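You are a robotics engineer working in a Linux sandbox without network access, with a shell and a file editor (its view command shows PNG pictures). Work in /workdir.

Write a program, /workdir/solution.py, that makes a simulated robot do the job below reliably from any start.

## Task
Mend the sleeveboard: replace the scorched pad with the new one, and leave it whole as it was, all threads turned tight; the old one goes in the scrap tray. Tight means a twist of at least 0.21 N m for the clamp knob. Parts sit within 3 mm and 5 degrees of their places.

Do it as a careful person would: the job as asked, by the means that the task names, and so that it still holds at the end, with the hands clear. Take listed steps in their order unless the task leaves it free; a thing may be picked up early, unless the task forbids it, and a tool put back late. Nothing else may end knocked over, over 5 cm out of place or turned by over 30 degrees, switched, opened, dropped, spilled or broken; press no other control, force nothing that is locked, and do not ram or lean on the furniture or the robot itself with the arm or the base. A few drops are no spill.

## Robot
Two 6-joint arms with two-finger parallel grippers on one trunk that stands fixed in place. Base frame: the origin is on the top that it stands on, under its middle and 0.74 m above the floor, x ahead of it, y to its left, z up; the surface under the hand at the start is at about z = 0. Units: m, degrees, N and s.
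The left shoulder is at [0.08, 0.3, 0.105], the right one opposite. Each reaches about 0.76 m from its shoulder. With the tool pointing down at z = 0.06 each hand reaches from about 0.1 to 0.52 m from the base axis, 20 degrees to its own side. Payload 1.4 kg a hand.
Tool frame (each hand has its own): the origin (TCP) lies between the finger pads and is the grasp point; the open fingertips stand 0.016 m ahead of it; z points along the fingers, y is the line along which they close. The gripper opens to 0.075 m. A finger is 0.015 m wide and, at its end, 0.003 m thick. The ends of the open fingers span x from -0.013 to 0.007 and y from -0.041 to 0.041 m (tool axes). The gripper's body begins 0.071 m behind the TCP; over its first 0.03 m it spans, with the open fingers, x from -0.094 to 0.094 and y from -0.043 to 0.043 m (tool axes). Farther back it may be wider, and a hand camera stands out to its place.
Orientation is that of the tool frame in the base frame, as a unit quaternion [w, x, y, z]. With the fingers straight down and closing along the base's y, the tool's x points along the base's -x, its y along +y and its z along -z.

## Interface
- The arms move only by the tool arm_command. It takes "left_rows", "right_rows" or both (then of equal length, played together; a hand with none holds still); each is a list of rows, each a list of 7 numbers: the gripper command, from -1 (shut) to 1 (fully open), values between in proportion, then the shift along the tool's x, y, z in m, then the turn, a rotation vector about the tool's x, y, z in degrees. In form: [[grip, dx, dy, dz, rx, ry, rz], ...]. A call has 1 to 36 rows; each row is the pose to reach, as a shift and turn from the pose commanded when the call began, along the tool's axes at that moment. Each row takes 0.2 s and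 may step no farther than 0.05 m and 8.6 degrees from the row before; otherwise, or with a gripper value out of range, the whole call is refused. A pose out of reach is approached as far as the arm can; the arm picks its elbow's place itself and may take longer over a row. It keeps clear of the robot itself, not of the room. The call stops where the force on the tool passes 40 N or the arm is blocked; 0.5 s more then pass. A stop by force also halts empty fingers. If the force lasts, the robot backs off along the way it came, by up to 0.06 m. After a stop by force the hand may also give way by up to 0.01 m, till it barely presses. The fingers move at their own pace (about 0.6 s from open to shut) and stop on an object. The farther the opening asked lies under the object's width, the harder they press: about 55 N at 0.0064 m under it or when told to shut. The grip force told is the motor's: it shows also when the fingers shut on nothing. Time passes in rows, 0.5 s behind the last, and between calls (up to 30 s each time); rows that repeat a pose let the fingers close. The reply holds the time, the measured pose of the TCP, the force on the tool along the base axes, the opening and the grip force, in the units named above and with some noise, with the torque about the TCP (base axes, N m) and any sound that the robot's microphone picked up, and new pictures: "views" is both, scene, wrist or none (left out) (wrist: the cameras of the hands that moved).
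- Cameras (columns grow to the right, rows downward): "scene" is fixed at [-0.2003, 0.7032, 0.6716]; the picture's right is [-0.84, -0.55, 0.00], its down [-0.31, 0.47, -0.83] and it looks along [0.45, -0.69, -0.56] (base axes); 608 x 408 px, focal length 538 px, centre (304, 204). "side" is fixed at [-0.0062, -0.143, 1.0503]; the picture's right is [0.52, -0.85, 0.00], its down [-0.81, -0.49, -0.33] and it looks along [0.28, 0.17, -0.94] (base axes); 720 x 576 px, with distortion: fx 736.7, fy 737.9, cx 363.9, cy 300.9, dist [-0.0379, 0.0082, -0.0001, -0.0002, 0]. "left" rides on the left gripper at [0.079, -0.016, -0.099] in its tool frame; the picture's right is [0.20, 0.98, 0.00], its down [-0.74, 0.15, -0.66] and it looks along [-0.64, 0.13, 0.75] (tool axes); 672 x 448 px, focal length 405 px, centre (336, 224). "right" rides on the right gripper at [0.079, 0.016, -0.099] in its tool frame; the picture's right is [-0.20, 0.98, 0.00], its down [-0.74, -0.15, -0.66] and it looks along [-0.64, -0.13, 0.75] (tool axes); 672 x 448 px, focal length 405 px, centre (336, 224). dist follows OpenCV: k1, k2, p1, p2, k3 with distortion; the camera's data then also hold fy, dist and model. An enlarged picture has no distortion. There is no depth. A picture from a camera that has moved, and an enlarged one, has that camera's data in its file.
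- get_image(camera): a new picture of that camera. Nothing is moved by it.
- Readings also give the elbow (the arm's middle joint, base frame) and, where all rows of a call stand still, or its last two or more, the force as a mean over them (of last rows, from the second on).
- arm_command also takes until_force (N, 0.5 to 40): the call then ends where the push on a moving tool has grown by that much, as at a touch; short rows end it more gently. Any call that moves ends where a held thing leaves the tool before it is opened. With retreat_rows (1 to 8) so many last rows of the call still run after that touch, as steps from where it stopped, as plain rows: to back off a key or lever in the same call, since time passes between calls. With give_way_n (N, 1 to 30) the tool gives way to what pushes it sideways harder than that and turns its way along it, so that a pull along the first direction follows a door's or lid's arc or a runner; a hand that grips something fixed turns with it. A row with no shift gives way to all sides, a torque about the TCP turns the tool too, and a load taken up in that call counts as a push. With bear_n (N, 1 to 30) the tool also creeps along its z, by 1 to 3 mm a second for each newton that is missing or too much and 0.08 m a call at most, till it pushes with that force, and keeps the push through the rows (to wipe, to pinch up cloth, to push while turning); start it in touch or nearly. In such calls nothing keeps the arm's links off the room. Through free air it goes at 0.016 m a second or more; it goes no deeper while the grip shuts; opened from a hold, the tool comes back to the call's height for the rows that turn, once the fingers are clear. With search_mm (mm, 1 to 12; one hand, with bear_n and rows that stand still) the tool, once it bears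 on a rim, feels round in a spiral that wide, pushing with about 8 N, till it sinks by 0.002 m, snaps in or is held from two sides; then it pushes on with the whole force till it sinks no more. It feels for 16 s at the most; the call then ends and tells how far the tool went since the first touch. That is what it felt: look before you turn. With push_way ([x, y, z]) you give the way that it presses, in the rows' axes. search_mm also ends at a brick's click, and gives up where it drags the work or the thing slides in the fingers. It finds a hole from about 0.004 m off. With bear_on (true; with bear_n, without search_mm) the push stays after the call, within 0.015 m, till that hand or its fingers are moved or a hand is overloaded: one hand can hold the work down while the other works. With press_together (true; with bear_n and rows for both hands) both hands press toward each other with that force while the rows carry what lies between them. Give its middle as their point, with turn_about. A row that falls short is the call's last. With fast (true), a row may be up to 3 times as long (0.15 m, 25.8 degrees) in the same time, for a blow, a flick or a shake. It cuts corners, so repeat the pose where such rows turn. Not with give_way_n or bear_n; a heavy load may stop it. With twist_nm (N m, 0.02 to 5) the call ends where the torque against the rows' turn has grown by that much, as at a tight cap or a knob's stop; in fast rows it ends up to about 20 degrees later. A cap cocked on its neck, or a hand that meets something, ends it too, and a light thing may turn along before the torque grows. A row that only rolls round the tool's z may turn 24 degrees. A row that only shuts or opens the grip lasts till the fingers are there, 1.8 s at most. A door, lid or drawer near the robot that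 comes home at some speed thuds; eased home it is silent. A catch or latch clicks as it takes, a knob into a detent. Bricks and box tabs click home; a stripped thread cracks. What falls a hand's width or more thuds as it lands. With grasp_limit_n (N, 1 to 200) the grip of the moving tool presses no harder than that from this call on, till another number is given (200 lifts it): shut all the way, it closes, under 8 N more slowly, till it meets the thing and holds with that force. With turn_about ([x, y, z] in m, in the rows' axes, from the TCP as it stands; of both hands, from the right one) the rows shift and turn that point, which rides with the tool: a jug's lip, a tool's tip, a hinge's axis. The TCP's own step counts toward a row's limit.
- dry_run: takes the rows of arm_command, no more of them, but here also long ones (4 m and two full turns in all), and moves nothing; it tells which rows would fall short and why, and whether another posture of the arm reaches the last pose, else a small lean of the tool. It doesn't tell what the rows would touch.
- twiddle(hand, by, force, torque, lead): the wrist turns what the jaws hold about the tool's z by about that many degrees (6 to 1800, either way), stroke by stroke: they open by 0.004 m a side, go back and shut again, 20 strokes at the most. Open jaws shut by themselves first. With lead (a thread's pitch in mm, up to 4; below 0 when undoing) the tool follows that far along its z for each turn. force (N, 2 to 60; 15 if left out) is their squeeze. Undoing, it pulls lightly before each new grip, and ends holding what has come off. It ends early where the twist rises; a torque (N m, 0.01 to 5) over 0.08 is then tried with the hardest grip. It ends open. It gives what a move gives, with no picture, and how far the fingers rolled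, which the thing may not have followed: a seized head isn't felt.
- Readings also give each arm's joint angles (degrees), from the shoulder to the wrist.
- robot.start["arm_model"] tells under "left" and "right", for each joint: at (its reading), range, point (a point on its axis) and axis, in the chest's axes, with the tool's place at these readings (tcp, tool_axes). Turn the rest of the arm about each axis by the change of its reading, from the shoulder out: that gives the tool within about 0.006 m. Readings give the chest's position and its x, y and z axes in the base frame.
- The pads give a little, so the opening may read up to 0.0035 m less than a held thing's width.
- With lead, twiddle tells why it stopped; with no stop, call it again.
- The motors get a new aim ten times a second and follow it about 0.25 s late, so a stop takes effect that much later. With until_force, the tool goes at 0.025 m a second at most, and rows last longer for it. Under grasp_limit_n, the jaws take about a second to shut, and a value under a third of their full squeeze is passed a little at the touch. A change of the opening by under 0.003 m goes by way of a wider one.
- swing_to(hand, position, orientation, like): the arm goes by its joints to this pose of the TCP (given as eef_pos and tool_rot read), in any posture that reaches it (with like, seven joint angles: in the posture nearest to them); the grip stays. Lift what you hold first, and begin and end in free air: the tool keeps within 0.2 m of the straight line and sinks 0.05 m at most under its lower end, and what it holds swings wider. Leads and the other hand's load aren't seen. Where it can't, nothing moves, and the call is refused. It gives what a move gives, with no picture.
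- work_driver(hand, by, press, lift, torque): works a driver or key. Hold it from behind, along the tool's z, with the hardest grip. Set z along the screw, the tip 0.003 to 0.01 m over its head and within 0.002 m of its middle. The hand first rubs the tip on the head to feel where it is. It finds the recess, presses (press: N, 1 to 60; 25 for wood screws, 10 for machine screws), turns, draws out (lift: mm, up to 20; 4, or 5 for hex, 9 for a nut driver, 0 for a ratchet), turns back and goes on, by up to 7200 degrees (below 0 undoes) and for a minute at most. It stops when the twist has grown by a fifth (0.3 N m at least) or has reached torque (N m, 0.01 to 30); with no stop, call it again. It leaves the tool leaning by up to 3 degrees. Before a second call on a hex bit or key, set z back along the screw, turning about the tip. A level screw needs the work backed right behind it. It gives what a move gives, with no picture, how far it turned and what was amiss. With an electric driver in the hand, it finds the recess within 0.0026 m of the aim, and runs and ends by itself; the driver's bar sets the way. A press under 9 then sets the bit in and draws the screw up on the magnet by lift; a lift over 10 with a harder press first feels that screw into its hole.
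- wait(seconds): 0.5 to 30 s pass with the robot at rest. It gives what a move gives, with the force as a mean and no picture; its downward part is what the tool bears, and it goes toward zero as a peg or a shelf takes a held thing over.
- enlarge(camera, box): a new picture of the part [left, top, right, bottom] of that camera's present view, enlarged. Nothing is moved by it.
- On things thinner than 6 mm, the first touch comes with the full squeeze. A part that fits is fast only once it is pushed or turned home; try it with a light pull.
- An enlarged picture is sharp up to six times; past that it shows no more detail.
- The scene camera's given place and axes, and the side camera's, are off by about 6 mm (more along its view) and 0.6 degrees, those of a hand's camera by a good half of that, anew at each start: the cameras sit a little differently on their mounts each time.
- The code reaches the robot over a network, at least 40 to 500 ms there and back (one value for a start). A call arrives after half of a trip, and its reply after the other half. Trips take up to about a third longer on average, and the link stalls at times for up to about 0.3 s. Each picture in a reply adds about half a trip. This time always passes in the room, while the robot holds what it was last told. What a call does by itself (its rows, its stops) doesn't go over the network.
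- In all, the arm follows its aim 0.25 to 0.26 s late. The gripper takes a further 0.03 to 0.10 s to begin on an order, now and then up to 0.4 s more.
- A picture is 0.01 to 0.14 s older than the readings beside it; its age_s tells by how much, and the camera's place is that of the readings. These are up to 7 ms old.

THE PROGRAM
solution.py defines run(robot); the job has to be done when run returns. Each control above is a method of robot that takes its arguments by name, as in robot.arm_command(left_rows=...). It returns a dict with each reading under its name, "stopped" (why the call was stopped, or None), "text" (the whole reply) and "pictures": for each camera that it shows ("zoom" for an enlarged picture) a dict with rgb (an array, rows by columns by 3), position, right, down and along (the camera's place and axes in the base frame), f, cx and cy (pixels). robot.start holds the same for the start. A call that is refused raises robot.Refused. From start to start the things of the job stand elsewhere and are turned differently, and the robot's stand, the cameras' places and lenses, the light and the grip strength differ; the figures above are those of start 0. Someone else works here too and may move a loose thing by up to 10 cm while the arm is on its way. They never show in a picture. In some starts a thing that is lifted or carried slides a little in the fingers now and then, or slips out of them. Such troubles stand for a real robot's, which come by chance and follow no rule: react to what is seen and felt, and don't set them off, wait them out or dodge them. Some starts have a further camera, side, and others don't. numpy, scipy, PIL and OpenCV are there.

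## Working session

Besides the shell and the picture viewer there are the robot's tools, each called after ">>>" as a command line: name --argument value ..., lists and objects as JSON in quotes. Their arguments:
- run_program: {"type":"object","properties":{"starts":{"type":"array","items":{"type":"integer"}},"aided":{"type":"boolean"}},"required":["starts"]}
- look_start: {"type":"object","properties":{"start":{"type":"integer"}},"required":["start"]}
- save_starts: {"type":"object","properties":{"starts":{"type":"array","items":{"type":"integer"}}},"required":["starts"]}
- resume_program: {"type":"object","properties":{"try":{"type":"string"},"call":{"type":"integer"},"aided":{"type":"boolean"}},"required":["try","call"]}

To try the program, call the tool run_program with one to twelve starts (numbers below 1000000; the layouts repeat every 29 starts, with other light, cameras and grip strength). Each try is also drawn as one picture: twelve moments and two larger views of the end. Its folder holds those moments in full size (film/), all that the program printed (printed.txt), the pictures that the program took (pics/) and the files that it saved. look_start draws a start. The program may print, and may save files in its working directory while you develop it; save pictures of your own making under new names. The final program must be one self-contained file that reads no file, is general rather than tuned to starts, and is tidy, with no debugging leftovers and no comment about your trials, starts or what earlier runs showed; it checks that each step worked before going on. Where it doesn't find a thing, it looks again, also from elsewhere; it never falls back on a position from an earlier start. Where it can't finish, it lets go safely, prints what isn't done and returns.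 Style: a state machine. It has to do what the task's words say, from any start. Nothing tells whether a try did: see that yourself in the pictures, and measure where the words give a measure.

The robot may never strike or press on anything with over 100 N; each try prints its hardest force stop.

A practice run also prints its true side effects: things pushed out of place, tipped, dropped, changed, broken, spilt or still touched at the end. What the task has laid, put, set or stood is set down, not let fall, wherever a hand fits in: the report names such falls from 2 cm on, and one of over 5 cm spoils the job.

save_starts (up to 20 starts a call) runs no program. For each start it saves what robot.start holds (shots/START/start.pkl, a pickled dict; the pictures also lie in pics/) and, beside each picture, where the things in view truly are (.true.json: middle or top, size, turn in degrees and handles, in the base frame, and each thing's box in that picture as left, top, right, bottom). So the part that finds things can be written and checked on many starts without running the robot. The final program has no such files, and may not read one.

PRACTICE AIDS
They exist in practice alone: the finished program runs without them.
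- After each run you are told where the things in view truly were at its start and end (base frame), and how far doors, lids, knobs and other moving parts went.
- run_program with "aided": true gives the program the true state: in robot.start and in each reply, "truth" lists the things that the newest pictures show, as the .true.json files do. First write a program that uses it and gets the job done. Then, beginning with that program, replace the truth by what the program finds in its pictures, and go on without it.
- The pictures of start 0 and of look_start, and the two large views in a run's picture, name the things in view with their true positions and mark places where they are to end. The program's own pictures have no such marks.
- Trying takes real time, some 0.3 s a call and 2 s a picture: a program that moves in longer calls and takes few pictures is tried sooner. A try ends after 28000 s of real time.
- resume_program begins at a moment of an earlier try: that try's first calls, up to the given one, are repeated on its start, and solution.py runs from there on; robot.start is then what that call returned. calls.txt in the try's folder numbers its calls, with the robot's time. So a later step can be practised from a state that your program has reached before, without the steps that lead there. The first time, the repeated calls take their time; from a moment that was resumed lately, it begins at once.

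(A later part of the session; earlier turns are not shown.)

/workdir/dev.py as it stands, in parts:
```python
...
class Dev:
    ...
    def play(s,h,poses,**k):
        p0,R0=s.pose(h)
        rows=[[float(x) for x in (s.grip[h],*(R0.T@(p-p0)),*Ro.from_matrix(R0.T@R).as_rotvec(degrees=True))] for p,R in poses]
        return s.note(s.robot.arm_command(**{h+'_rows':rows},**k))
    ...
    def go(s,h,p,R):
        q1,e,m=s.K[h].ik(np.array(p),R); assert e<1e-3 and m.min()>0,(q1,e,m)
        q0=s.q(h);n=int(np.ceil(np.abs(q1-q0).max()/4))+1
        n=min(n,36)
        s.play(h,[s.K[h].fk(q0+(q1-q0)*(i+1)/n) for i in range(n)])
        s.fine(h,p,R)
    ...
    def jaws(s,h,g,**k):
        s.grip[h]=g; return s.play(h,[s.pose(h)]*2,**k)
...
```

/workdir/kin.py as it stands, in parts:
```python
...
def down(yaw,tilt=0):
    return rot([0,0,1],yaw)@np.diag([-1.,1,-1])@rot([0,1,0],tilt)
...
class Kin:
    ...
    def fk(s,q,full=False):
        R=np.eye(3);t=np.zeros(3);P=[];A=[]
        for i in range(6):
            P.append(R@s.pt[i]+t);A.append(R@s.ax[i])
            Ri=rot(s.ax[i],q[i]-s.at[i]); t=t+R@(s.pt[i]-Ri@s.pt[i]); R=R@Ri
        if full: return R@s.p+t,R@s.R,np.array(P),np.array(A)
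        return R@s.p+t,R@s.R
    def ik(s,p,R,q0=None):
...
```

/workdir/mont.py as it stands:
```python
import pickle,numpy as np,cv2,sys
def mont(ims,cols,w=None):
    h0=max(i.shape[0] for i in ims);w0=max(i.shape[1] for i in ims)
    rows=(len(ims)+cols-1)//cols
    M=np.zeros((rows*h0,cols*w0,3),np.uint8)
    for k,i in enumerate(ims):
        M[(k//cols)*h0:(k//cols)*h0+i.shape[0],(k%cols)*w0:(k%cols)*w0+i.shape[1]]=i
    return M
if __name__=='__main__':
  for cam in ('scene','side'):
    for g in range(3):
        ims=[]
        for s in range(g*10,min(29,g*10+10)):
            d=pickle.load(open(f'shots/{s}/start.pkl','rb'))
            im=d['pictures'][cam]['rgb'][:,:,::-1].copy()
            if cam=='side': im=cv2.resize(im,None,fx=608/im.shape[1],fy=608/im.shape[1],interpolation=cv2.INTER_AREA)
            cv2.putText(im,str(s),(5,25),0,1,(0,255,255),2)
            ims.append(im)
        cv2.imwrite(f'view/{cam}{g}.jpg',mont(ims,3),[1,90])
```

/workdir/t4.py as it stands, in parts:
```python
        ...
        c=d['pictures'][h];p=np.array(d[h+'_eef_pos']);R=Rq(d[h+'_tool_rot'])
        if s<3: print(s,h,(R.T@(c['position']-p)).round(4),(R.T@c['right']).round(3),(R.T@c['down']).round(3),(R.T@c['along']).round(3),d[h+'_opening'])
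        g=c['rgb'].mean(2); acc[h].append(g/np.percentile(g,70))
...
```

View /workdir/view/a.jpg

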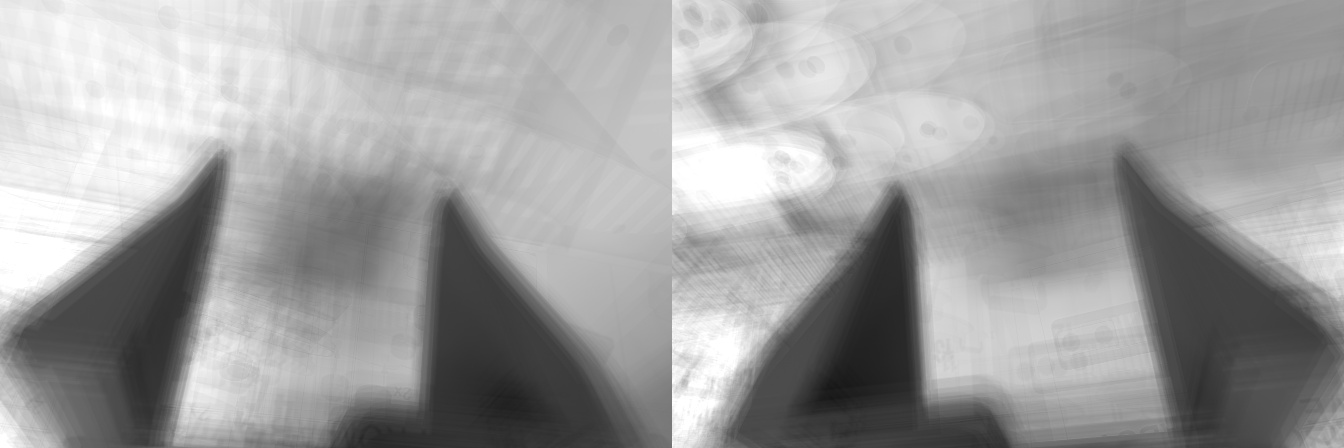

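```bash
cd /workdir; mkdir -p src
cat > src/00_head.py <<'E'
"""Mend the sleeveboard: swap the scorched pad for the new one and clamp it down again.

Every part is found by fitting its outline to the camera pictures. The same fits calibrate the arms, whose motors
tell the place of the hand only roughly. A state machine (class Job) takes the board apart and builds it up again;
each state checks its result and names the state that follows.
"""
import cv2
import numpy as np
from scipy.spatial import ConvexHull
from scipy.spatial.transform import Rotation

E
cat > src/10_geom.py <<'E'

# ---------------------------------------------------------------- poses (4 x 4 matrices)

X, Y, Z = np.eye(3)
MM, DEG = 0.001, np.pi / 180


def rot(vector):
    return cv2.Rodrigues(np.asarray(vector, float))[0]


def pose(place=(0, 0, 0), turn=None):
    T = np.eye(4)
    T[:3, 3] = place
    if turn is not None:
        T[:3, :3] = turn
    return T


def flat(x, y, z=0.0, yaw=0.0):
    return pose((x, y, z), rot(Z * yaw))


def inv(T):
    return pose(-T[:3, :3].T @ T[:3, 3], T[:3, :3].T)


def twist(v):
    """The pose for a shift and a rotation vector."""
    return pose(v[:3], rot(v[3:]))


def untwist(T):
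    return np.r_[T[:3, 3], Rotation.from_matrix(T[:3, :3]).as_rotvec()]


def adjoint(T):
    """Takes small twists from the frame T to the frame in which T is given."""
    A = np.kron(np.eye(2), T[:3, :3])
    A[:3, 3:] = np.cross(T[:3, 3], T[:3, :3].T).T
    return A


def carry(T, points):
    return np.asarray(points) @ T[:3, :3].T + T[:3, 3]


def shifted(T, by):
    return pose(T[:3, 3] + by, T[:3, :3])


def yaw_of(T):
    return np.arctan2(T[1, 0], T[0, 0])


def tilt_of(T):
    return np.arccos(np.clip(T[2, 2], -1, 1))


def unit(v):
    return v / (np.linalg.norm(v, axis=-1, keepdims=True) + 1e-12)


def spread(shift, turn):
    """A twist's covariance from standard deviations in mm and degrees, each one number or one an axis."""
    return np.diag(np.r_[np.ones(3) * shift * MM, np.ones(3) * turn * DEG] ** 2)


# ---------------------------------------------------------------- the shapes of the things

STUDS = (0.07, 0.13)
STUD_TOP, WOOD_TOP, PAD_TOP, PLATE_TOP = 0.120, 0.085, 0.101, 0.113
HOLE = 0.03
PITCH = 0.00125
TRAY_FLOOR = 0.004

# Each paint as log brightness, log red / green and log blue / green, compared with the table.
PAINTS = {"table": (0, 0, 0), "green": (-0.7, -0.1, -0.05), "wood": (-0.1, 0.25, -0.38), "cream": (0.05, 0.1, -0.3),
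          "blue": (-0.15, -0.3, 0.2), "red": (-0.45, 0.85, 0.0), "black": (-1.0, 0, 0), "metal": (0, 0, 0)}
PAINT_NAMES = list(PAINTS)
OUTLINE, CREASE, MARK = range(3)


def arc(x, y, a, b, start, end, n):
    t = np.linspace(start, end, n) * DEG
    return np.c_[x + a * np.cos(t), y + b * np.sin(t)]


def disc(x, r, n=24):
    return arc(x, 0, r, r, 0, 360, n + 1)[:-1]


def slab(x0, x1, half, r):
    corners = [(x1 - r, half - r), (x0 + r, half - r), (x0 + r, r - half), (x1 - r, r - half)]
    return np.vstack([arc(x, y, r, r, 90 * k, 90 * k + 90, 5) for k, (x, y) in enumerate(corners)])


def tongue(x0, x1, half, nose, r):
    return np.vstack([arc(x1 - r, half - r, r, r, 0, 90, 3), arc(x0 + nose, 0, nose, half, 90, 270, 31),
                      arc(x1 - r, r - half, r, r, 270, 360, 3)])


class Shape:
    """Convex solids, which hide what lies behind them, and points on their edges, which are sought in pictures."""

    def __init__(self):
        self.planes, self.paints, self.corners = [], [], np.zeros((0, 3))
        self.edges = np.zeros((0, 9))

    def solid(self, corners, paint):
        self.planes.append(np.unique(ConvexHull(corners).equations.round(7), axis=0))
        self.paints.append(PAINT_NAMES.index(paint))
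        self.corners = np.vstack([self.corners, corners])
        return self

    def line(self, points, kind, step, bevel=0.0):
        """Edge points of the last solid, as rows of place, direction, solid, kind and bevel."""
        points = np.asarray(points, float)
        run = np.r_[0, np.cumsum(np.linalg.norm(np.diff(points, axis=0), axis=1))]
        n = max(1, round(run[-1] / step))
        at = (np.arange(n) + 0.5) * run[-1] / n
        along = lambda s: np.column_stack([np.interp(s, run, points[:, k]) for k in range(3)])
        tags = np.tile([len(self.planes) - 1, kind, bevel], (n, 1))
        self.edges = np.vstack([self.edges, np.c_[along(at), unit(along(at + step / 4) - along(at - step / 4)), tags]])
        return self

    def ring(self, outline, z, kind, step, bevel=0.0):
        return self.line(np.c_[np.vstack([outline, outline[:1]]), np.full(len(outline) + 1, z)], kind, step, bevel)

    def prism(self, outline, z0, z1, paint, step, top=OUTLINE, bevel=0.0, foot=True):
        self.solid(np.vstack([np.c_[outline, np.full(len(outline), z)] for z in (z0, z1)]), paint)
        self.ring(outline, z1, top, step, bevel)
        return self.ring(outline, z0, OUTLINE, step, bevel) if foot else self

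    def holes(self, radius, z):
        for x in (-HOLE, HOLE):
            self.ring(disc(x, radius), z, MARK, 0.002)
        return self


def frame_shape():
    shape = Shape().prism(slab(-0.16, 0.16, 0.045, 0.015), 0, 0.010, "green", 0.006, bevel=0.002)
    shape.prism(slab(0.05, 0.15, 0.020, 0.003), 0.010, 0.071, "wood", 0.006)
    shape.prism(tongue(-0.145, 0.155, 0.023, 0.125, 0.004), 0.071, WOOD_TOP, "wood", 0.004, bevel=0.0015)
    for x in STUDS:
        shape.prism(disc(x, 0.004, 16), WOOD_TOP, 0.1185, "metal", 0.002, foot=False)
        for side in (-0.004, 0.004):
            shape.line([(x, side, 0.110), (x, side, 0.118)], OUTLINE, 0.003)
        shape.prism(disc(x, 0.003, 16), 0.1185, STUD_TOP, "metal", 0.002, top=CREASE, foot=False)
    return shape


def pad_shape(paint):
    """The origin of a pad, as of the plate, lies on its underside, midway between the holes."""
    return Shape().prism(tongue(-0.25, 0.055, 0.028, 0.13, 0.004), 0, 0.016, paint, 0.004, CREASE).holes(0.0047, 0.016)


def knob_shape():
    shape = Shape().prism(disc(0, 0.0156), 0, 0.011, "black", 0.002)
    shape.prism(disc(0, 0.0148), 0.011, 0.015, "black", 0.002, foot=False)
    return shape.prism(disc(0, 0.009), 0.015, 0.0178, "black", 0.002, foot=False)


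FINGER = np.array([(7, 0, 15), (7, 3, 15), (7, 7.5, -16), (7, 23, -55), (7, 24, -66), (7, 0, -66),
                   (-6, 0, 15), (-48, 0, -50), (-55, 0, -66), (-26, 0, -16), (-55, 24, -66)]) * MM


def fingers_shape(opening):
    shape = Shape()
    for side in (-1, 1):
        v = (FINGER + Y * opening / 2) * (1, side, 1)
        root = v[0] + (v[5] - v[0]) * (v[2, 2] - v[0, 2]) / (v[5, 2] - v[0, 2])
        shape.solid(np.vstack([v[[0, 1, 2, 6, 9]], root]), "black")
        shape.line(v[[0, 1, 2]], OUTLINE, 0.001).line(v[[0, 6, 9]], OUTLINE, 0.001)
        shape.solid(np.vstack([v[[2, 3, 4, 5, 7, 8, 9, 10]], root]), "black")
        shape.line(v[[2, 3]], OUTLINE, 0.002).line(v[[9, 7]], OUTLINE, 0.002)
    return shape


SHAPES = {"frame": frame_shape(), "old pad": pad_shape("cream"), "new pad": pad_shape("blue"),
          "plate": Shape().prism(slab(-0.052, 0.052, 0.022, 0.007), 0, 0.012, "metal", 0.003, CREASE).holes(0.0047, 0.012),
          "knob": knob_shape(), "tray": Shape().prism(slab(-0.18, 0.18, 0.055, 0.012), 0, 0.025, "red", 0.006, bevel=0.002)}
E
cat > src/20_vision.py <<'E'


# ---------------------------------------------------------------- fitting shapes to pictures

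def paint_contrasts():
    """For each pair of paints, the colour weights that give 1 across an edge between them; 0 if they look alike."""
    colours, scatter = np.array(list(PAINTS.values())), np.array([0.3, 0.07, 0.08])
    weights = np.zeros((len(colours), len(colours), 3))
    for i, inner in enumerate(colours):
        for j, outer in enumerate(colours):
            shiny = "metal" in (PAINT_NAMES[i], PAINT_NAMES[j])
            step = (outer - inner) / scatter * (0.6 if shiny else 1, 1, 1)
            if np.linalg.norm(step) > 1.95:
                weights[i, j] = step / scatter / (step @ ((outer - inner) / scatter))
    return weights


CONTRAST = paint_contrasts()
ANY_CONTRAST = np.array([2.5, 3.0, 3.0])


class Picture:
    """A camera picture without distortion, with the camera's pose as the robot tells it."""

    def __init__(self, data):
        rgb = np.ascontiguousarray(data["rgb"])
        self.f, self.centre = float(data["f"]), np.array([data["cx"], data["cy"]]) - 0.5
        if data.get("dist") is not None:
            lens = lambda fy: np.array([[self.f, 0, self.centre[0]], [0, fy, self.centre[1]], [0, 0, 1]])
            rgb = cv2.undistort(rgb, lens(data.get("fy", self.f)), np.asarray(data["dist"], float), None, lens(self.f))
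        axes = Rotation.from_matrix(np.array([data[k] for k in ("right", "down", "along")]).T).as_matrix()
        self.told = pose(data["position"], axes)
        self.rgb = rgb.astype(np.float32)
        self.size = np.array(rgb.shape[1::-1])
        logs = np.log(self.rgb + 0.1 * np.percentile(self.rgb, 75) + 2)
        self.colour = np.dstack([logs.mean(2), logs[..., 0] - logs[..., 1], logs[..., 2] - logs[..., 1]]).astype(np.float32)

    def pixels(self, points):
        return points[..., :2] / np.maximum(points[..., 2:], 1e-3) * self.f + self.centre

    def rays(self, pixels):
        return np.concatenate([(pixels - self.centre) / self.f, np.ones_like(pixels[..., :1])], -1)

    def shows(self, pixels, margin=3):
        return np.all((pixels > margin) & (pixels < self.size - 1 - margin), axis=-1)

    def slopes(self, blur):
        """The colour's steps along the columns and the rows, after blurring."""
        soft = cv2.GaussianBlur(self.colour, (0, 0), blur)
        return [cv2.Sobel(soft, -1, dx, 1 - dx, scale=blur * 2.5 / 8) for dx in (1, 0)]


def sample(image, pixels):
    pixels = pixels.astype(np.float32)
    return cv2.remap(image, pixels[..., 0], pixels[..., 1], cv2.INTER_LINEAR, borderMode=cv2.BORDER_REPLICATE)


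def cast(rays, scene):
    """What each ray from the camera meets first: depth, thing, solid and paint. The scene lists (shape, pose)."""
    depth = np.full(len(rays), np.inf)
    hit = np.tile([-1, -1, 0], (len(rays), 1))
    for thing, (shape, T) in enumerate(scene):
        eye, way = inv(T)[:3, 3], rays @ T[:3, :3]
        for solid, planes in enumerate(shape.planes):
            rate = way @ planes[:, :3].T
            t = -(planes[:, :3] @ eye + planes[:, 3]) / np.where(np.abs(rate) < 1e-12, 1e-12, rate)
            enter, leave = np.where(rate < 0, t, 0).max(1), np.where(rate >= 0, t, np.inf).min(1)
            first = (enter < leave) & (enter < depth) & (enter > 0)
            depth[first], hit[first] = enter[first], (thing, solid, shape.paints[solid])
    return depth, hit[:, 0], hit[:, 1], hit[:, 2]


class Edges:
    """The edge points of a shape that a picture should show, and how they move with a twist of the shape."""

    def __init__(self, picture, shape, T, others, margin=4.0):
        rows = shape.edges
        points, along = carry(T, rows[:, :3]), rows[:, 3:6] @ T[:3, :3].T
        pixels = picture.pixels(points)
        keep = picture.shows(pixels) & (points[:, 2] > 0.03)
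        rows, points, along, pixels = rows[keep], points[keep], along[keep], pixels[keep]
        across = unit(np.cross(points, along))
        normal = unit(across[:, :2])
        n, own, kind = len(rows), rows[:, 6].astype(int), rows[:, 7]
        probes = pixels + np.array([-1.5, 1.5, -margin, margin])[:, None, None] * normal
        depth, thing, solid, paint = (a.reshape(4, n) for a in cast(picture.rays(probes.reshape(-1, 2)), [(shape, T), *others]))
        mine = (thing == 0) & (solid == own)
        inner = np.array(shape.paints)[own]
        outer = np.where(mine[0], paint[1], paint[0])
        hidden = ((depth < points[:, 2] - 0.004 - 2 * margin * points[:, 2] / picture.f) & ~mine).any(0)
        outline = (mine[0] != mine[1]) & (outer != inner) | (mine[0] != mine[1]) & (inner == PAINT_NAMES.index("metal"))
        within = mine[0] & mine[1] & (kind != OUTLINE) & (points @ T[:3, 2] < 0)
        keep = ~hidden & (outline & (kind != MARK) | within)
        normal = normal * np.where(mine[0], 1, -1)[:, None]
        upright = np.abs(across @ T[:3, 2])
        bevel = rows[:, 8] * (upright + np.sqrt(np.maximum(0, 1 - upright ** 2)) - 1) * picture.f / points[:, 2]
        weights = np.where(outline[:, None], CONTRAST[inner, outer], 0)
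        self.pixels, self.normal = (pixels - bevel[:, None] * normal)[keep], normal[keep]
        self.weights, self.rows, points = weights[keep], rows[keep], points[keep]
        self.signed = self.weights.any(1)
        self.n = len(points)
        lens = np.zeros((self.n, 2, 3))
        lens[:, 0, 0] = lens[:, 1, 1] = 1
        lens[:, :, 2] = -points[:, :2] / points[:, 2:]
        shift = lens @ T[:3, :3] * (picture.f / points[:, 2])[:, None, None]
        self.flow = np.concatenate([shift, np.cross(self.rows[:, None, :3], shift)], 2)
        self.rate = np.einsum("ni,nij->nj", self.normal, self.flow)

    def response(self, steps):
        """How much the colour steps (point, try, colour) look like the expected edges; about 1 for a full one."""
        return np.where(self.signed[:, None], np.maximum(0, np.einsum("ntc,nc->nt", steps, self.weights)),
                        np.linalg.norm(steps * ANY_CONTRAST, axis=2))

    def rate_twists(self, slopes, twists):
        pixels = self.pixels[:, None] + np.swapaxes(self.flow @ twists.T, 1, 2)
        steps = sum(sample(slopes[k], pixels) * self.normal[:, None, None, k] for k in (0, 1))
        return saturate(self.response(steps), 0.4).mean(0)

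    def candidates(self, picture, reach):
        """Edges in the picture along each point's normal: their offsets in pixels and their strengths."""
        offsets = np.arange(-reach - 3, reach + 3.1, 0.5)
        side = self.normal[:, ::-1] * (1, -1)
        lines = self.pixels[:, None] + offsets[:, None] * self.normal[:, None]
        kernel = np.arange(-7, 8) * np.exp(-0.5 * (np.arange(-7, 8) / 2.0) ** 2)
        kernel = (kernel / kernel[8:].sum()).astype(np.float32)[None]

        def steps(image):
            profile = sum(sample(image, lines + k * side[:, None]) for k in (-1.2, 0, 1.2)) / 3
            return cv2.filter2D(profile, -1, kernel, borderType=cv2.BORDER_REPLICATE)

        response = self.response(steps(picture.colour))
        mid = response[:, 1:-1]
        peak = (mid > response[:, :-2]) & (mid >= response[:, 2:]) & (np.abs(offsets[1:-1]) <= reach)
        best = np.argsort(-(mid * peak), axis=1)[:, :4]
        strength = np.take_along_axis(mid * peak, best, 1)
        plain = np.linalg.norm(steps(picture.rgb), axis=2)
        window = np.clip(best[..., None] + 1 + np.arange(-3, 4), 0, len(offsets) - 1)
        mass = np.take_along_axis(plain[:, None], window, 2) ** 4 + 1e-9
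        where = (offsets[window] * mass).sum(2) / mass.sum(2)
        return where, saturate(strength, 0.25) * (0.3 + 0.7 * strength / (strength[:, :1] + 1e-9))


def saturate(response, half):
    return response ** 2 / (response ** 2 + half ** 2)


class Fit:
    """A pose in the camera's frame, the information that the picture gave on it, and the share of edges found."""

    def __init__(self, T, information=None, share=0.0, n=0):
        self.T, self.information, self.share, self.n = T, information, share, n


def refine(picture, shape, T, guess, cov, others, schedule):
    """Draws the shape to the nearest edges, more narrowly from round to round."""
    prior = np.linalg.inv(cov)
    for widths in schedule:
        edges = Edges(picture, shape, T, others)
        if edges.n < 12:
            return Fit(T)
        where, strength = edges.candidates(picture, 2.5 * widths[0] + 1)
        trust = min(1.0, 60 / edges.n)
        away, step = untwist(inv(guess) @ T), np.zeros(6)
        for width in np.repeat(widths, 3):
            miss = where - (edges.rate @ step)[:, None]
            like = strength * np.exp(-0.5 * (miss / width) ** 2)
            weight = like / (like.sum(1, keepdims=True) + 0.15)
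            scale = trust / max(0.6, 0.6 * width) ** 2
            information = scale * (edges.rate.T * weight.sum(1)) @ edges.rate
            step = np.linalg.solve(information + prior, scale * edges.rate.T @ (weight * where).sum(1) - prior @ away)
        T = T @ twist(step)
    miss = where - (edges.rate @ step)[:, None]
    share = np.minimum(1, 1.5 * strength * np.exp(-0.5 * (miss / 1.2) ** 2)).max(1).mean()
    fit = Fit(T, information, share, edges.n)
    fit.edges, fit.miss, fit.weight = edges, miss, weight
    return fit


def fit_shape(picture, shape, guess, cov, others=()):
    """The pose of a shape near a guess with that covariance: a random search, then the best tries are refined."""
    edges = Edges(picture, shape, guess, others, margin=8.0)
    if edges.n < 12:
        return Fit(guess)
    random = np.random.default_rng(0)
    root = np.linalg.cholesky(cov)
    doubt = np.sqrt(np.mean(np.sum((edges.rate @ root) ** 2, axis=1)))
    starts = [np.zeros(6)]
    if doubt > 1.5:
        tries = random.normal(size=(int(np.clip(30 * doubt ** 2, 300, 3000)), 6)) * 1.3
        for blur in (np.clip(doubt / 4, 2, 5), 2.5, 1.5):
            score = edges.rate_twists(picture.slopes(blur), tries @ root.T) - 0.002 * (tries ** 2).sum(1)
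            best = tries[np.argsort(-score)[:40]]
            nudge = np.linalg.inv(np.eye(6) + (edges.rate @ root).T @ (edges.rate @ root) / edges.n / (0.7 * blur) ** 2)
            tries = np.vstack([best, np.repeat(best, 20, 0) + random.normal(size=(800, 6)) @ np.linalg.cholesky(nudge).T * 0.6])
        starts = []
        for v in best @ root.T:
            if len(starts) < 3 and all(np.sqrt(np.mean((edges.rate @ (v - s)) ** 2)) > 3 for s in starts):
                starts.append(v)
    fits = [refine(picture, shape, guess @ twist(v), guess, cov, others, [(3, 2), (2, 1.3), (1.3, 0.9)]) for v in starts]
    strain = lambda fit: np.sum(np.linalg.solve(root, untwist(inv(guess) @ fit.T)) ** 2)
    return max(fits, key=lambda fit: fit.share * min(1, fit.n / edges.n) ** 0.5 - 0.003 * strain(fit))
E
cat > build.sh <<'E'
#!/bin/bash
cd /workdir; cat src/[0-8]*.py > lib.py
E
chmod +x build.sh; ./build.sh; cat > vt.py <<'E'
from lib import *
import json,time,pickle
from mont import mont
def load(p):
    c=json.load(open(p+'.json')); c['rgb']=cv2.imread(p+'.png')[:,:,::-1]; return Picture(c)
def draw(pic,fits,guess=None,tag=''):
    im=np.ascontiguousarray(pic.rgb[:,:,::-1].astype(np.uint8))
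    if guess is not None:
        for p in guess: cv2.circle(im,tuple(int(v*16) for v in p),8,(255,0,255),-1,16,4)
    for f in fits:
        if f.n==0: continue
        e=f.edges;good=(np.abs(f.miss)<1.2)&(f.weight>.3)
        for p,g in zip(e.pixels,good.any(1)): cv2.circle(im,tuple(int(v*16) for v in p),16,(0,255,0) if g else (0,0,255),-1,16,4)
    cv2.putText(im,tag+' '+' '.join('%.2f/%d'%(f.share,f.n) for f in fits),(4,16),0,.55,(0,255,255),1)
    return im
MOUNT={h:pose((0.079,0.0164*s,-0.0996),Rotation.from_matrix(np.array([[-.203*s,.979,0],[-.738,-.153*s,-.657],[-.644,-.133*s,.754]]).T).as_matrix()) for h,s in(('left',-1),('right',1))}
def union(parts):
    S=Shape()
    for sh,T in parts:
        e=sh.edges.copy();e[:,:3]=carry(T,e[:,:3]);e[:,3:6]=e[:,3:6]@T[:3,:3].T;e[:,6]+=len(S.planes)
        S.edges=np.vstack([S.edges,e]);S.paints+=sh.paints
        for pl in sh.planes:
            n=pl[:,:3]@T[:3,:3].T;S.planes.append(np.c_[n,pl[:,3]-n@T[:3,3]])
    return S
FULL=union([(SHAPES['frame'],np.eye(4)),(SHAPES['old pad'],flat(.1,0,.085)),(SHAPES['plate'],flat(.1,0,.101)),(SHAPES['knob'],flat(.07,0,.113)),(SHAPES['knob'],flat(.13,0,.113))])
def camcov(T,sh,tu):
    A=adjoint(inv(T)@pose((0,0,.125)));return A@spread(sh,tu)@A.T
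E
cat > t5.py <<'E'
from vt import *
B=flat(.17,.008,0,-115*DEG);N=flat(.316,.298,0,17*DEG)@flat(.0975,0)
L=[('003_start2/pics/012_right',FULL,B),('003_start2/pics/019_right',FULL,B),('004_start2/pics/008_right',FULL,B),('008_start2/pics/306_right',SHAPES['frame'],B),('008_start2/pics/332_right',SHAPES['frame'],B),('008_start2/pics/385_left',SHAPES['frame'],B),
('008_start2/pics/359_left',SHAPES['new pad'],N),('007_start2/pics/262_right',SHAPES['plate'],flat(.327,-.289,0,179*DEG)),('007_start2/pics/156_right',SHAPES['knob'],flat(.262,-.164))]
ims=[]
for n,S,W in L:
    pic=load('runs/'+n);h=n.split('_')[-1];G=inv(pic.told)@W;t=time.time()
    F=fingers_shape(.075);Tf=inv(MOUNT[h]);ff=fit_shape(pic,F,Tf,camcov(Tf,2,.3))
    f=fit_shape(pic,S,G,camcov(G,5,3),[(F,ff.T)])
    E=untwist(inv(pic.told@inv(MOUNT[h]))@W@inv(f.T)@ff.T)
    print(n,'%.2f s'%(time.time()-t),(E[:3]*1000).round(1),(E[3:]/DEG).round(1),'mount',(untwist(MOUNT[h]@ff.T)*[1e3,1e3,1e3,57,57,57]).round(1))
    ims.append(draw(pic,[f,ff],Edges(pic,S,G,[]).pixels))
cv2.imwrite('view/a.jpg',mont(ims,3),[1,90])
E
python3 t5.py
```

```text
003_start2/pics/012_right 0.54 s [ 0.4 -4.   3.7] [0.7 0.7 0.2] mount [-1.2 -2.5 -2.2  0.  -1.3 -1.1]
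003_start2/pics/019_right 0.61 s [4.4 0.6 4.7] [-0.7 -0.2  1.2] mount [-1.3 -2.2 -2.8  0.2 -1.7 -0.5]
004_start2/pics/008_right 0.53 s [3.8 1.6 4.2] [-0.7 -0.2  1.1] mount [-1.3 -2.2 -2.8  0.2 -1.6 -0.5]
008_start2/pics/306_right 0.30 s [4.6 2.5 3.4] [-0.5 -0.3  1.2] mount [-1.4 -2.2 -2.7  0.2 -1.7 -0.5]
008_start2/pics/332_right 0.23 s [0.4 5.6 4. ] [-3.1 -1.2 -0.7] mount [-1.7 -2.3 -2.   0.9 -0.1 -0.8]
008_start2/pics/385_left 0.33 s [17.8 -0.6  2.3] [-1.2  3.2 -3.1] mount [-8.6  1.5  4.4  0.1 -1.   0.7]
008_start2/pics/359_left 0.15 s [ 0.3 -0.3  0.9] [-2.4  0.4 -2.8] mount [-8.5  1.6  4.6  0.2 -1.   0.7]
007_start2/pics/262_right 0.17 s [-1.5  2.7 -0.5] [-0.3 -0.6  1.4] mount [-1.5 -2.3 -2.5  0.2 -1.6 -0.6]
007_start2/pics/156_right 0.13 s [-6.5 -0.7  6.1] [-2.8  5.1 -0.4] mount [-1.3 -2.2 -2.7  0.2 -1.6 -0.6]
```

View /workdir/view/a.jpg

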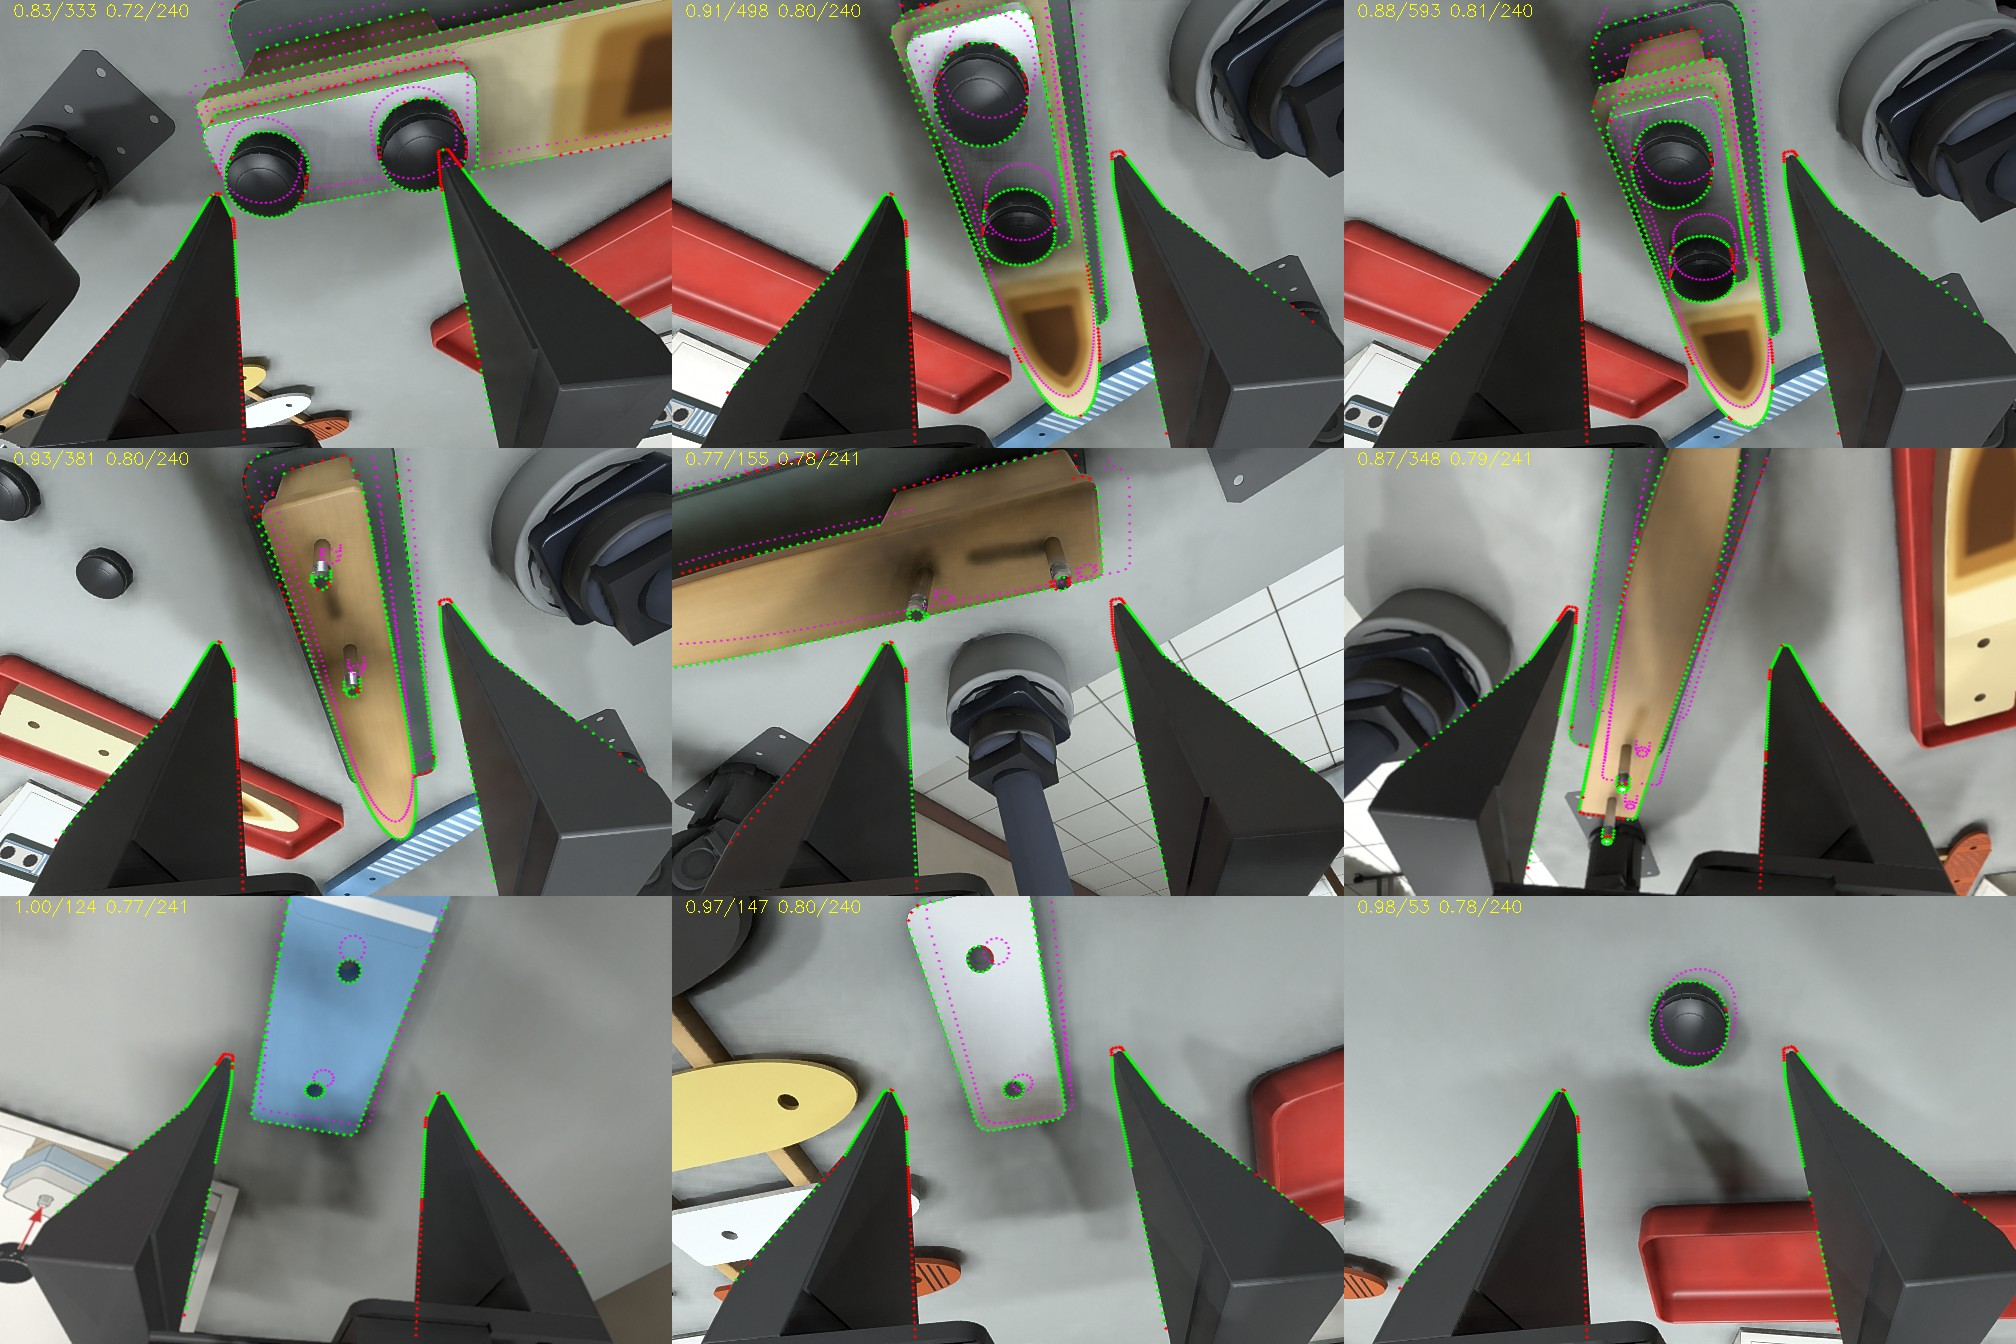

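```bash
cd /workdir
cat > solution.py <<'E'
import sys; sys.path.insert(0,'/workdir')
from dev import *
def run(robot):
    D=Dev(robot); out=[]
    pl=np.array(D.T['clamp plate'][0]['centre']); yaw=D.T['clamp plate'][0]['yaw']; rng=np.random.default_rng(1)
    u=np.array([np.cos(np.radians(yaw)),np.sin(np.radians(yaw)),0])
    def rec(h,tag):
        c=D.pic(h); out.append(dict(h=h,tag=tag,pic=c,r={k:v for k,v in D.r.items() if k not in('pictures','text','truth','arm_model')}))
    for h in ('right','left'):
        rec(h,'start')
        sy=-.3 if h=='right' else .3
        D.go(h,[.3,sy*.9,.17],down(0,-5))
        for g in (-1,-.3,.3,1):
            D.jaws(h,g);rec(h,'jaw')
        poses=[]
        while len(poses)<12:
            p=pl-u*rng.uniform(-.04,.14)+np.r_[rng.normal(0,.03,2),0]; p[2]=rng.uniform(.165,.21)
            az=np.degrees(np.arctan2(p[1]-sy,p[0]-.06))
            R=rot(rng.normal(size=3),rng.uniform(0,12))@down(az+rng.uniform(-100,100))
            q,e,m=D.K[h].ik(p,R)
            if e>1e-3 or m.min()<3 or p[0]<.14: continue
            cam=p+R@[.079,0,-.099]; v=R.T@(pl-cam); v/=np.linalg.norm(v)
            if v@[-.644,0,.754]<.93 or v[0]<-.75: continue
            poses.append((q,p,R))
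        poses.sort(key=lambda a:a[0][5])
        for i,(q,p,R) in enumerate(poses):
            q0=D.q(h);n=min(36,int(np.abs(q-q0).max()/5)+2)
            D.play(h,[D.K[h].fk(q0+(q-q0)*min(1,(k+1)/(n-1))) for k in range(n)]);rec(h,'pose')
            if i==6:
                for d in ([.015,0,0],[-.015,0,0],[0,.015,0],[0,-.015,0],[0,0,-.015],[0,0,.008]):
                    D.line(h,p+d,R);D.line(h,p,R,hold=1);rec(h,'back')
                for a in (10,-10):
                    D.line(h,p,R@rot([0,0,1],a));D.line(h,p,R,hold=1);rec(h,'back')
        D.go(h,[.3,sy*1.1,.17],down(0,-5))
    pickle.dump(dict(out=out,model=robot.start['arm_model'],T=D.T),open('cal.pkl','wb'))
E
```

```text
(no output)
```

>>> run_program --starts '[3,21,24]' --aided true

```text
start 3: the program crashed; ended at 50 s after 56 calls; force stops 0; side effects: none; picture: runs/009_start3/film.png
truly, at the start (base frame, m): sleeveboard frame middle [0.191, 0.062, 0.06], turned -118.0 degrees; new pad middle [0.384, 0.24, 0.008], turned -96.0 degrees; clamp plate middle [0.143, -0.026, 0.107], turned -118.0 degrees; clamp knob middle [0.158, 0.0, 0.122], turned -118.0 degrees; clamp knob middle [0.129, -0.052, 0.122], turned -118.0 degrees; scorched pad middle [0.189, 0.06, 0.093], turned -118.0 degrees; scrap tray top [0.411, -0.157, 0.004], turned -81.0 degrees; scrap tray middle [0.411, -0.157, 0.013], turned -81.0 degrees; insulating board middle [0.414, -0.484, 0.014], turned -90.0 degrees; mica sheet middle [0.336, -0.493, 0.014], turned -90.0 degrees; plate rest middle [0.373, -0.511, 0.006], turned -90.0 degrees; heating element middle [0.492, -0.493, 0.045], turned -90.0 degrees; pressure plate middle [0.258, -0.484, 0.021], turned -90.0 degrees; sleeveboard leaflet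 middle [0.63, 0.099, 0.133], turned -89.0 degrees; brass thumb nut middle [0.4, -0.66, 0.017], turned -90.0 degrees; ceramic sleeve middle [0.456, -0.66, 0.03], turned -90.0 degrees
truly, at the end (base frame, m): sleeveboard frame middle [0.191, 0.062, 0.06], turned -118.0 degrees; new pad middle [0.384, 0.24, 0.008], turned -96.0 degrees; clamp plate middle [0.143, -0.026, 0.107], turned -118.0 degrees; clamp knob middle [0.158, 0.0, 0.122], turned -118.0 degrees; clamp knob middle [0.129, -0.052, 0.122], turned -118.0 degrees; scorched pad middle [0.189, 0.06, 0.093], turned -118.0 degrees; scrap tray top [0.411, -0.157, 0.004], turned -81.0 degrees; sleeveboard leaflet middle [0.63, 0.099, 0.133], turned -89.0 degrees; scrap tray middle [0.411, -0.157, 0.013], turned -81.0 degrees
Traceback (most recent call last):
  File "solution.py", line 28, in run
    D.play(h,[D.K[h].fk(q0+(q-q0)*min(1,(k+1)/(n-1))) for k in range(n)]);rec(h,'pose')
    ~~~~~~^^^^^^^^^^^^^^^^^^^^^^^^^^^^^^^^^^^^^^^^^^^^^^^^^^^^^^^^^^^^^^^
  File "/workdir/dev.py", line 32, in play
    return s.note(s.robot.arm_command(**{h+'_rows':rows},**k))
                  ~~~~~~~~~~~~~~~~~~~^^^^^^^^^^^^^^^^^^^^^^^^
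Refused: row 1 steps farther than a row can; nothing moved

start 21: the program crashed; ended at 103 s after 76 calls; force stops 0; side effects: none; picture: runs/009_start21/film.png
truly, at the start (base frame, m): sleeveboard frame middle [0.181, 0.04, 0.06], turned -66.0 degrees; new pad middle [0.412, 0.276, 0.008], turned -119.0 degrees; clamp plate middle [0.221, -0.051, 0.107], turned -66.0 degrees; clamp knob middle [0.209, -0.024, 0.122], turned -66.0 degrees; clamp knob middle [0.233, -0.079, 0.122], turned -66.0 degrees; scorched pad middle [0.182, 0.038, 0.093], turned -66.0 degrees; scrap tray top [0.405, -0.081, 0.004], turned -91.0 degrees; insulating board middle [0.414, -0.434, 0.014], turned -90.0 degrees; mica sheet middle [0.336, -0.443, 0.014], turned -90.0 degrees; plate rest middle [0.373, -0.461, 0.006], turned -90.0 degrees; heating element middle [0.492, -0.443, 0.045], turned -90.0 degrees; pressure plate middle [0.258, -0.434, 0.021], turned -90.0 degrees; scrap tray middle [0.405, -0.081, 0.013], turned -91.0 degrees; brass thumb nut middle [0.4, -0.61, 0.017], turned -90.0 degrees; ceramic sleeve middle [0.456, -0.61, 0.03], turned -90.0 degrees; sleeveboard leaflet middle [0.629, 0.031, 0.133], turned -91.0 degrees
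truly, at the end (base frame, m): sleeveboard frame middle [0.181, 0.04, 0.06], turned -66.0 degrees; new pad middle [0.412, 0.276, 0.008], turned -119.0 degrees; clamp plate middle [0.221, -0.051, 0.107], turned -66.0 degrees; clamp knob middle [0.209, -0.024, 0.122], turned -66.0 degrees; clamp knob middle [0.233, -0.079, 0.122], turned -66.0 degrees; scorched pad middle [0.182, 0.038, 0.093], turned -66.0 degrees; scrap tray top [0.405, -0.081, 0.004], turned -91.0 degrees; pressure plate middle [0.258, -0.434, 0.021], turned -90.0 degrees; mica sheet middle [0.336, -0.443, 0.014], turned -90.0 degrees; plate rest middle [0.373, -0.461, 0.006], turned -90.0 degrees; insulating board middle [0.414, -0.434, 0.014], turned -90.0 degrees; heating element middle [0.492, -0.443, 0.045], turned -90.0 degrees; scrap tray middle [0.405, -0.081, 0.013], turned -91.0 degrees; brass thumb nut middle [0.4, -0.61, 0.017], turned -90.0 degrees; ceramic sleeve middle [0.456, -0.61, 0.03], turned -90.0 degrees; ceramic sleeve middle [0.456, -0.655, 0.03], turned -90.0 degrees
Traceback (most recent call last):
  File "solution.py", line 28, in run
    D.play(h,[D.K[h].fk(q0+(q-q0)*min(1,(k+1)/(n-1))) for k in range(n)]);rec(h,'pose')
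    ~~~~~~^^^^^^^^^^^^^^^^^^^^^^^^^^^^^^^^^^^^^^^^^^^^^^^^^^^^^^^^^^^^^^^
  File "/workdir/dev.py", line 32, in play
    return s.note(s.robot.arm_command(**{h+'_rows':rows},**k))
                  ~~~~~~~~~~~~~~~~~~~^^^^^^^^^^^^^^^^^^^^^^^^
Refused: row 1 steps farther than a row can; nothing moved

start 24: the program ran to its end; ended at 124 s after 130 calls; force stops 0; side effects: none; picture: runs/009_start24/film.png
truly, at the start (base frame, m): sleeveboard frame middle [0.182, 0.047, 0.06], turned -115.0 degrees; new pad middle [0.347, 0.283, 0.008], turned -91.0 degrees; clamp plate middle [0.14, -0.043, 0.107], turned -115.0 degrees; clamp knob middle [0.153, -0.016, 0.122], turned -115.0 degrees; clamp knob middle [0.127, -0.071, 0.122], turned -115.0 degrees; scorched pad middle [0.181, 0.045, 0.093], turned -115.0 degrees; scrap tray top [0.391, -0.125, 0.004], turned -100.0 degrees; insulating board middle [0.364, -0.434, 0.014], turned -90.0 degrees; heating element middle [0.442, -0.443, 0.045], turned -90.0 degrees; scrap tray middle [0.391, -0.125, 0.013], turned -100.0 degrees; plate rest middle [0.323, -0.461, 0.006], turned -90.0 degrees; mica sheet middle [0.286, -0.443, 0.014], turned -90.0 degrees; pressure plate middle [0.208, -0.434, 0.021], turned -90.0 degrees; sleeveboard leaflet middle [0.601, 0.126, 0.133], turned -90.0 degrees; ceramic sleeve middle [0.406, -0.61, 0.03], turned -90.0 degrees; brass thumb nut middle [0.35, -0.61, 0.017], turned -90.0 degrees
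truly, at the end (base frame, m): sleeveboard frame middle [0.182, 0.047, 0.06], turned -115.0 degrees; new pad middle [0.347, 0.283, 0.008], turned -91.0 degrees; clamp plate middle [0.14, -0.043, 0.107], turned -115.0 degrees; clamp knob middle [0.153, -0.016, 0.122], turned -115.0 degrees; clamp knob middle [0.127, -0.071, 0.122], turned -115.0 degrees; scorched pad middle [0.181, 0.045, 0.093], turned -115.0 degrees; scrap tray top [0.391, -0.125, 0.004], turned -100.0 degrees; mica sheet middle [0.286, -0.443, 0.014], turned -90.0 degrees; insulating board middle [0.364, -0.434, 0.014], turned -90.0 degrees; pressure plate middle [0.208, -0.434, 0.021], turned -90.0 degrees; plate rest middle [0.323, -0.461, 0.006], turned -90.0 degrees; heating element middle [0.442, -0.443, 0.045], turned -90.0 degrees; scrap tray middle [0.391, -0.125, 0.013], turned -100.0 degrees; brass thumb nut middle [0.35, -0.61, 0.017], turned -90.0 degrees; ceramic sleeve middle [0.406, -0.61, 0.03], turned -90.0 degrees; sleeveboard leaflet middle [0.601, 0.126, 0.133], turned -90.0 degrees
```

```bash
cd /workdir; sed -i 's|n=min(36,int(np.abs(q-q0).max()/5)+2)|n=min(36,int(max(np.abs(q-q0).max(),np.abs(q-q0).sum()*.7)/5)+3)|' solution.py
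```

```text
(no output)
```

>>> run_program --starts '[3,21]' --aided true

```text
start 3: the program ran to its end; ended at 144 s after 128 calls; force stops 0; side effects: none; picture: runs/010_start3/film.png
truly, at the start (base frame, m): sleeveboard frame middle [0.191, 0.062, 0.06], turned -118.0 degrees; new pad middle [0.384, 0.24, 0.008], turned -96.0 degrees; clamp plate middle [0.143, -0.026, 0.107], turned -118.0 degrees; clamp knob middle [0.158, 0.0, 0.122], turned -118.0 degrees; clamp knob middle [0.129, -0.052, 0.122], turned -118.0 degrees; scorched pad middle [0.189, 0.06, 0.093], turned -118.0 degrees; scrap tray top [0.411, -0.157, 0.004], turned -81.0 degrees; scrap tray middle [0.411, -0.157, 0.013], turned -81.0 degrees; insulating board middle [0.414, -0.484, 0.014], turned -90.0 degrees; mica sheet middle [0.336, -0.493, 0.014], turned -90.0 degrees; plate rest middle [0.373, -0.511, 0.006], turned -90.0 degrees; heating element middle [0.492, -0.493, 0.045], turned -90.0 degrees; pressure plate middle [0.258, -0.484, 0.021], turned -90.0 degrees; sleeveboard leaflet middle [0.63, 0.099, 0.133], turned -89.0 degrees; brass thumb nut middle [0.4, -0.66, 0.017], turned -90.0 degrees; ceramic sleeve middle [0.456, -0.66, 0.03], turned -90.0 degrees
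truly, at the end (base frame, m): sleeveboard frame middle [0.191, 0.062, 0.06], turned -118.0 degrees; new pad middle [0.384, 0.24, 0.008], turned -96.0 degrees; clamp plate middle [0.143, -0.026, 0.107], turned -118.0 degrees; clamp knob middle [0.158, 0.0, 0.122], turned -118.0 degrees; clamp knob middle [0.129, -0.052, 0.122], turned -118.0 degrees; scorched pad middle [0.189, 0.06, 0.093], turned -118.0 degrees; scrap tray top [0.411, -0.157, 0.004], turned -81.0 degrees; pressure plate middle [0.258, -0.484, 0.021], turned -90.0 degrees; mica sheet middle [0.336, -0.493, 0.014], turned -90.0 degrees; insulating board middle [0.414, -0.484, 0.014], turned -90.0 degrees; plate rest middle [0.373, -0.511, 0.006], turned -90.0 degrees; scrap tray middle [0.411, -0.157, 0.013], turned -81.0 degrees; heating element middle [0.492, -0.493, 0.045], turned -90.0 degrees; brass thumb nut middle [0.4, -0.66, 0.017], turned -90.0 degrees; ceramic sleeve middle [0.456, -0.66, 0.03], turned -90.0 degrees; sleeveboard leaflet middle [0.63, 0.099, 0.133], turned -89.0 degrees

start 21: the program ran to its end; ended at 186 s after 126 calls; force stops 0; side effects: none; picture: runs/010_start21/film.png
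truly, at the start (base frame, m): sleeveboard frame middle [0.181, 0.04, 0.06], turned -66.0 degrees; new pad middle [0.412, 0.276, 0.008], turned -119.0 degrees; clamp plate middle [0.221, -0.051, 0.107], turned -66.0 degrees; clamp knob middle [0.209, -0.024, 0.122], turned -66.0 degrees; clamp knob middle [0.233, -0.079, 0.122], turned -66.0 degrees; scorched pad middle [0.182, 0.038, 0.093], turned -66.0 degrees; scrap tray top [0.405, -0.081, 0.004], turned -91.0 degrees; insulating board middle [0.414, -0.434, 0.014], turned -90.0 degrees; mica sheet middle [0.336, -0.443, 0.014], turned -90.0 degrees; plate rest middle [0.373, -0.461, 0.006], turned -90.0 degrees; heating element middle [0.492, -0.443, 0.045], turned -90.0 degrees; pressure plate middle [0.258, -0.434, 0.021], turned -90.0 degrees; scrap tray middle [0.405, -0.081, 0.013], turned -91.0 degrees; brass thumb nut middle [0.4, -0.61, 0.017], turned -90.0 degrees; ceramic sleeve middle [0.456, -0.61, 0.03], turned -90.0 degrees; sleeveboard leaflet middle [0.629, 0.031, 0.133], turned -91.0 degrees
truly, at the end (base frame, m): sleeveboard frame middle [0.181, 0.04, 0.06], turned -66.0 degrees; new pad middle [0.412, 0.276, 0.008], turned -119.0 degrees; clamp plate middle [0.221, -0.051, 0.107], turned -66.0 degrees; clamp knob middle [0.209, -0.024, 0.122], turned -66.0 degrees; clamp knob middle [0.233, -0.079, 0.122], turned -66.0 degrees; scorched pad middle [0.182, 0.038, 0.093], turned -66.0 degrees; scrap tray top [0.405, -0.081, 0.004], turned -91.0 degrees; pressure plate middle [0.258, -0.434, 0.021], turned -90.0 degrees; mica sheet middle [0.336, -0.443, 0.014], turned -90.0 degrees; insulating board middle [0.414, -0.434, 0.014], turned -90.0 degrees; plate rest middle [0.373, -0.461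, 0.006], turned -90.0 degrees; heating element middle [0.492, -0.443, 0.045], turned -90.0 degrees; scrap tray middle [0.405, -0.081, 0.013], turned -91.0 degrees; brass thumb nut middle [0.4, -0.61, 0.017], turned -90.0 degrees; ceramic sleeve middle [0.456, -0.61, 0.03], turned -90.0 degrees; ceramic sleeve middle [0.456, -0.655, 0.03], turned -90.0 degrees
```

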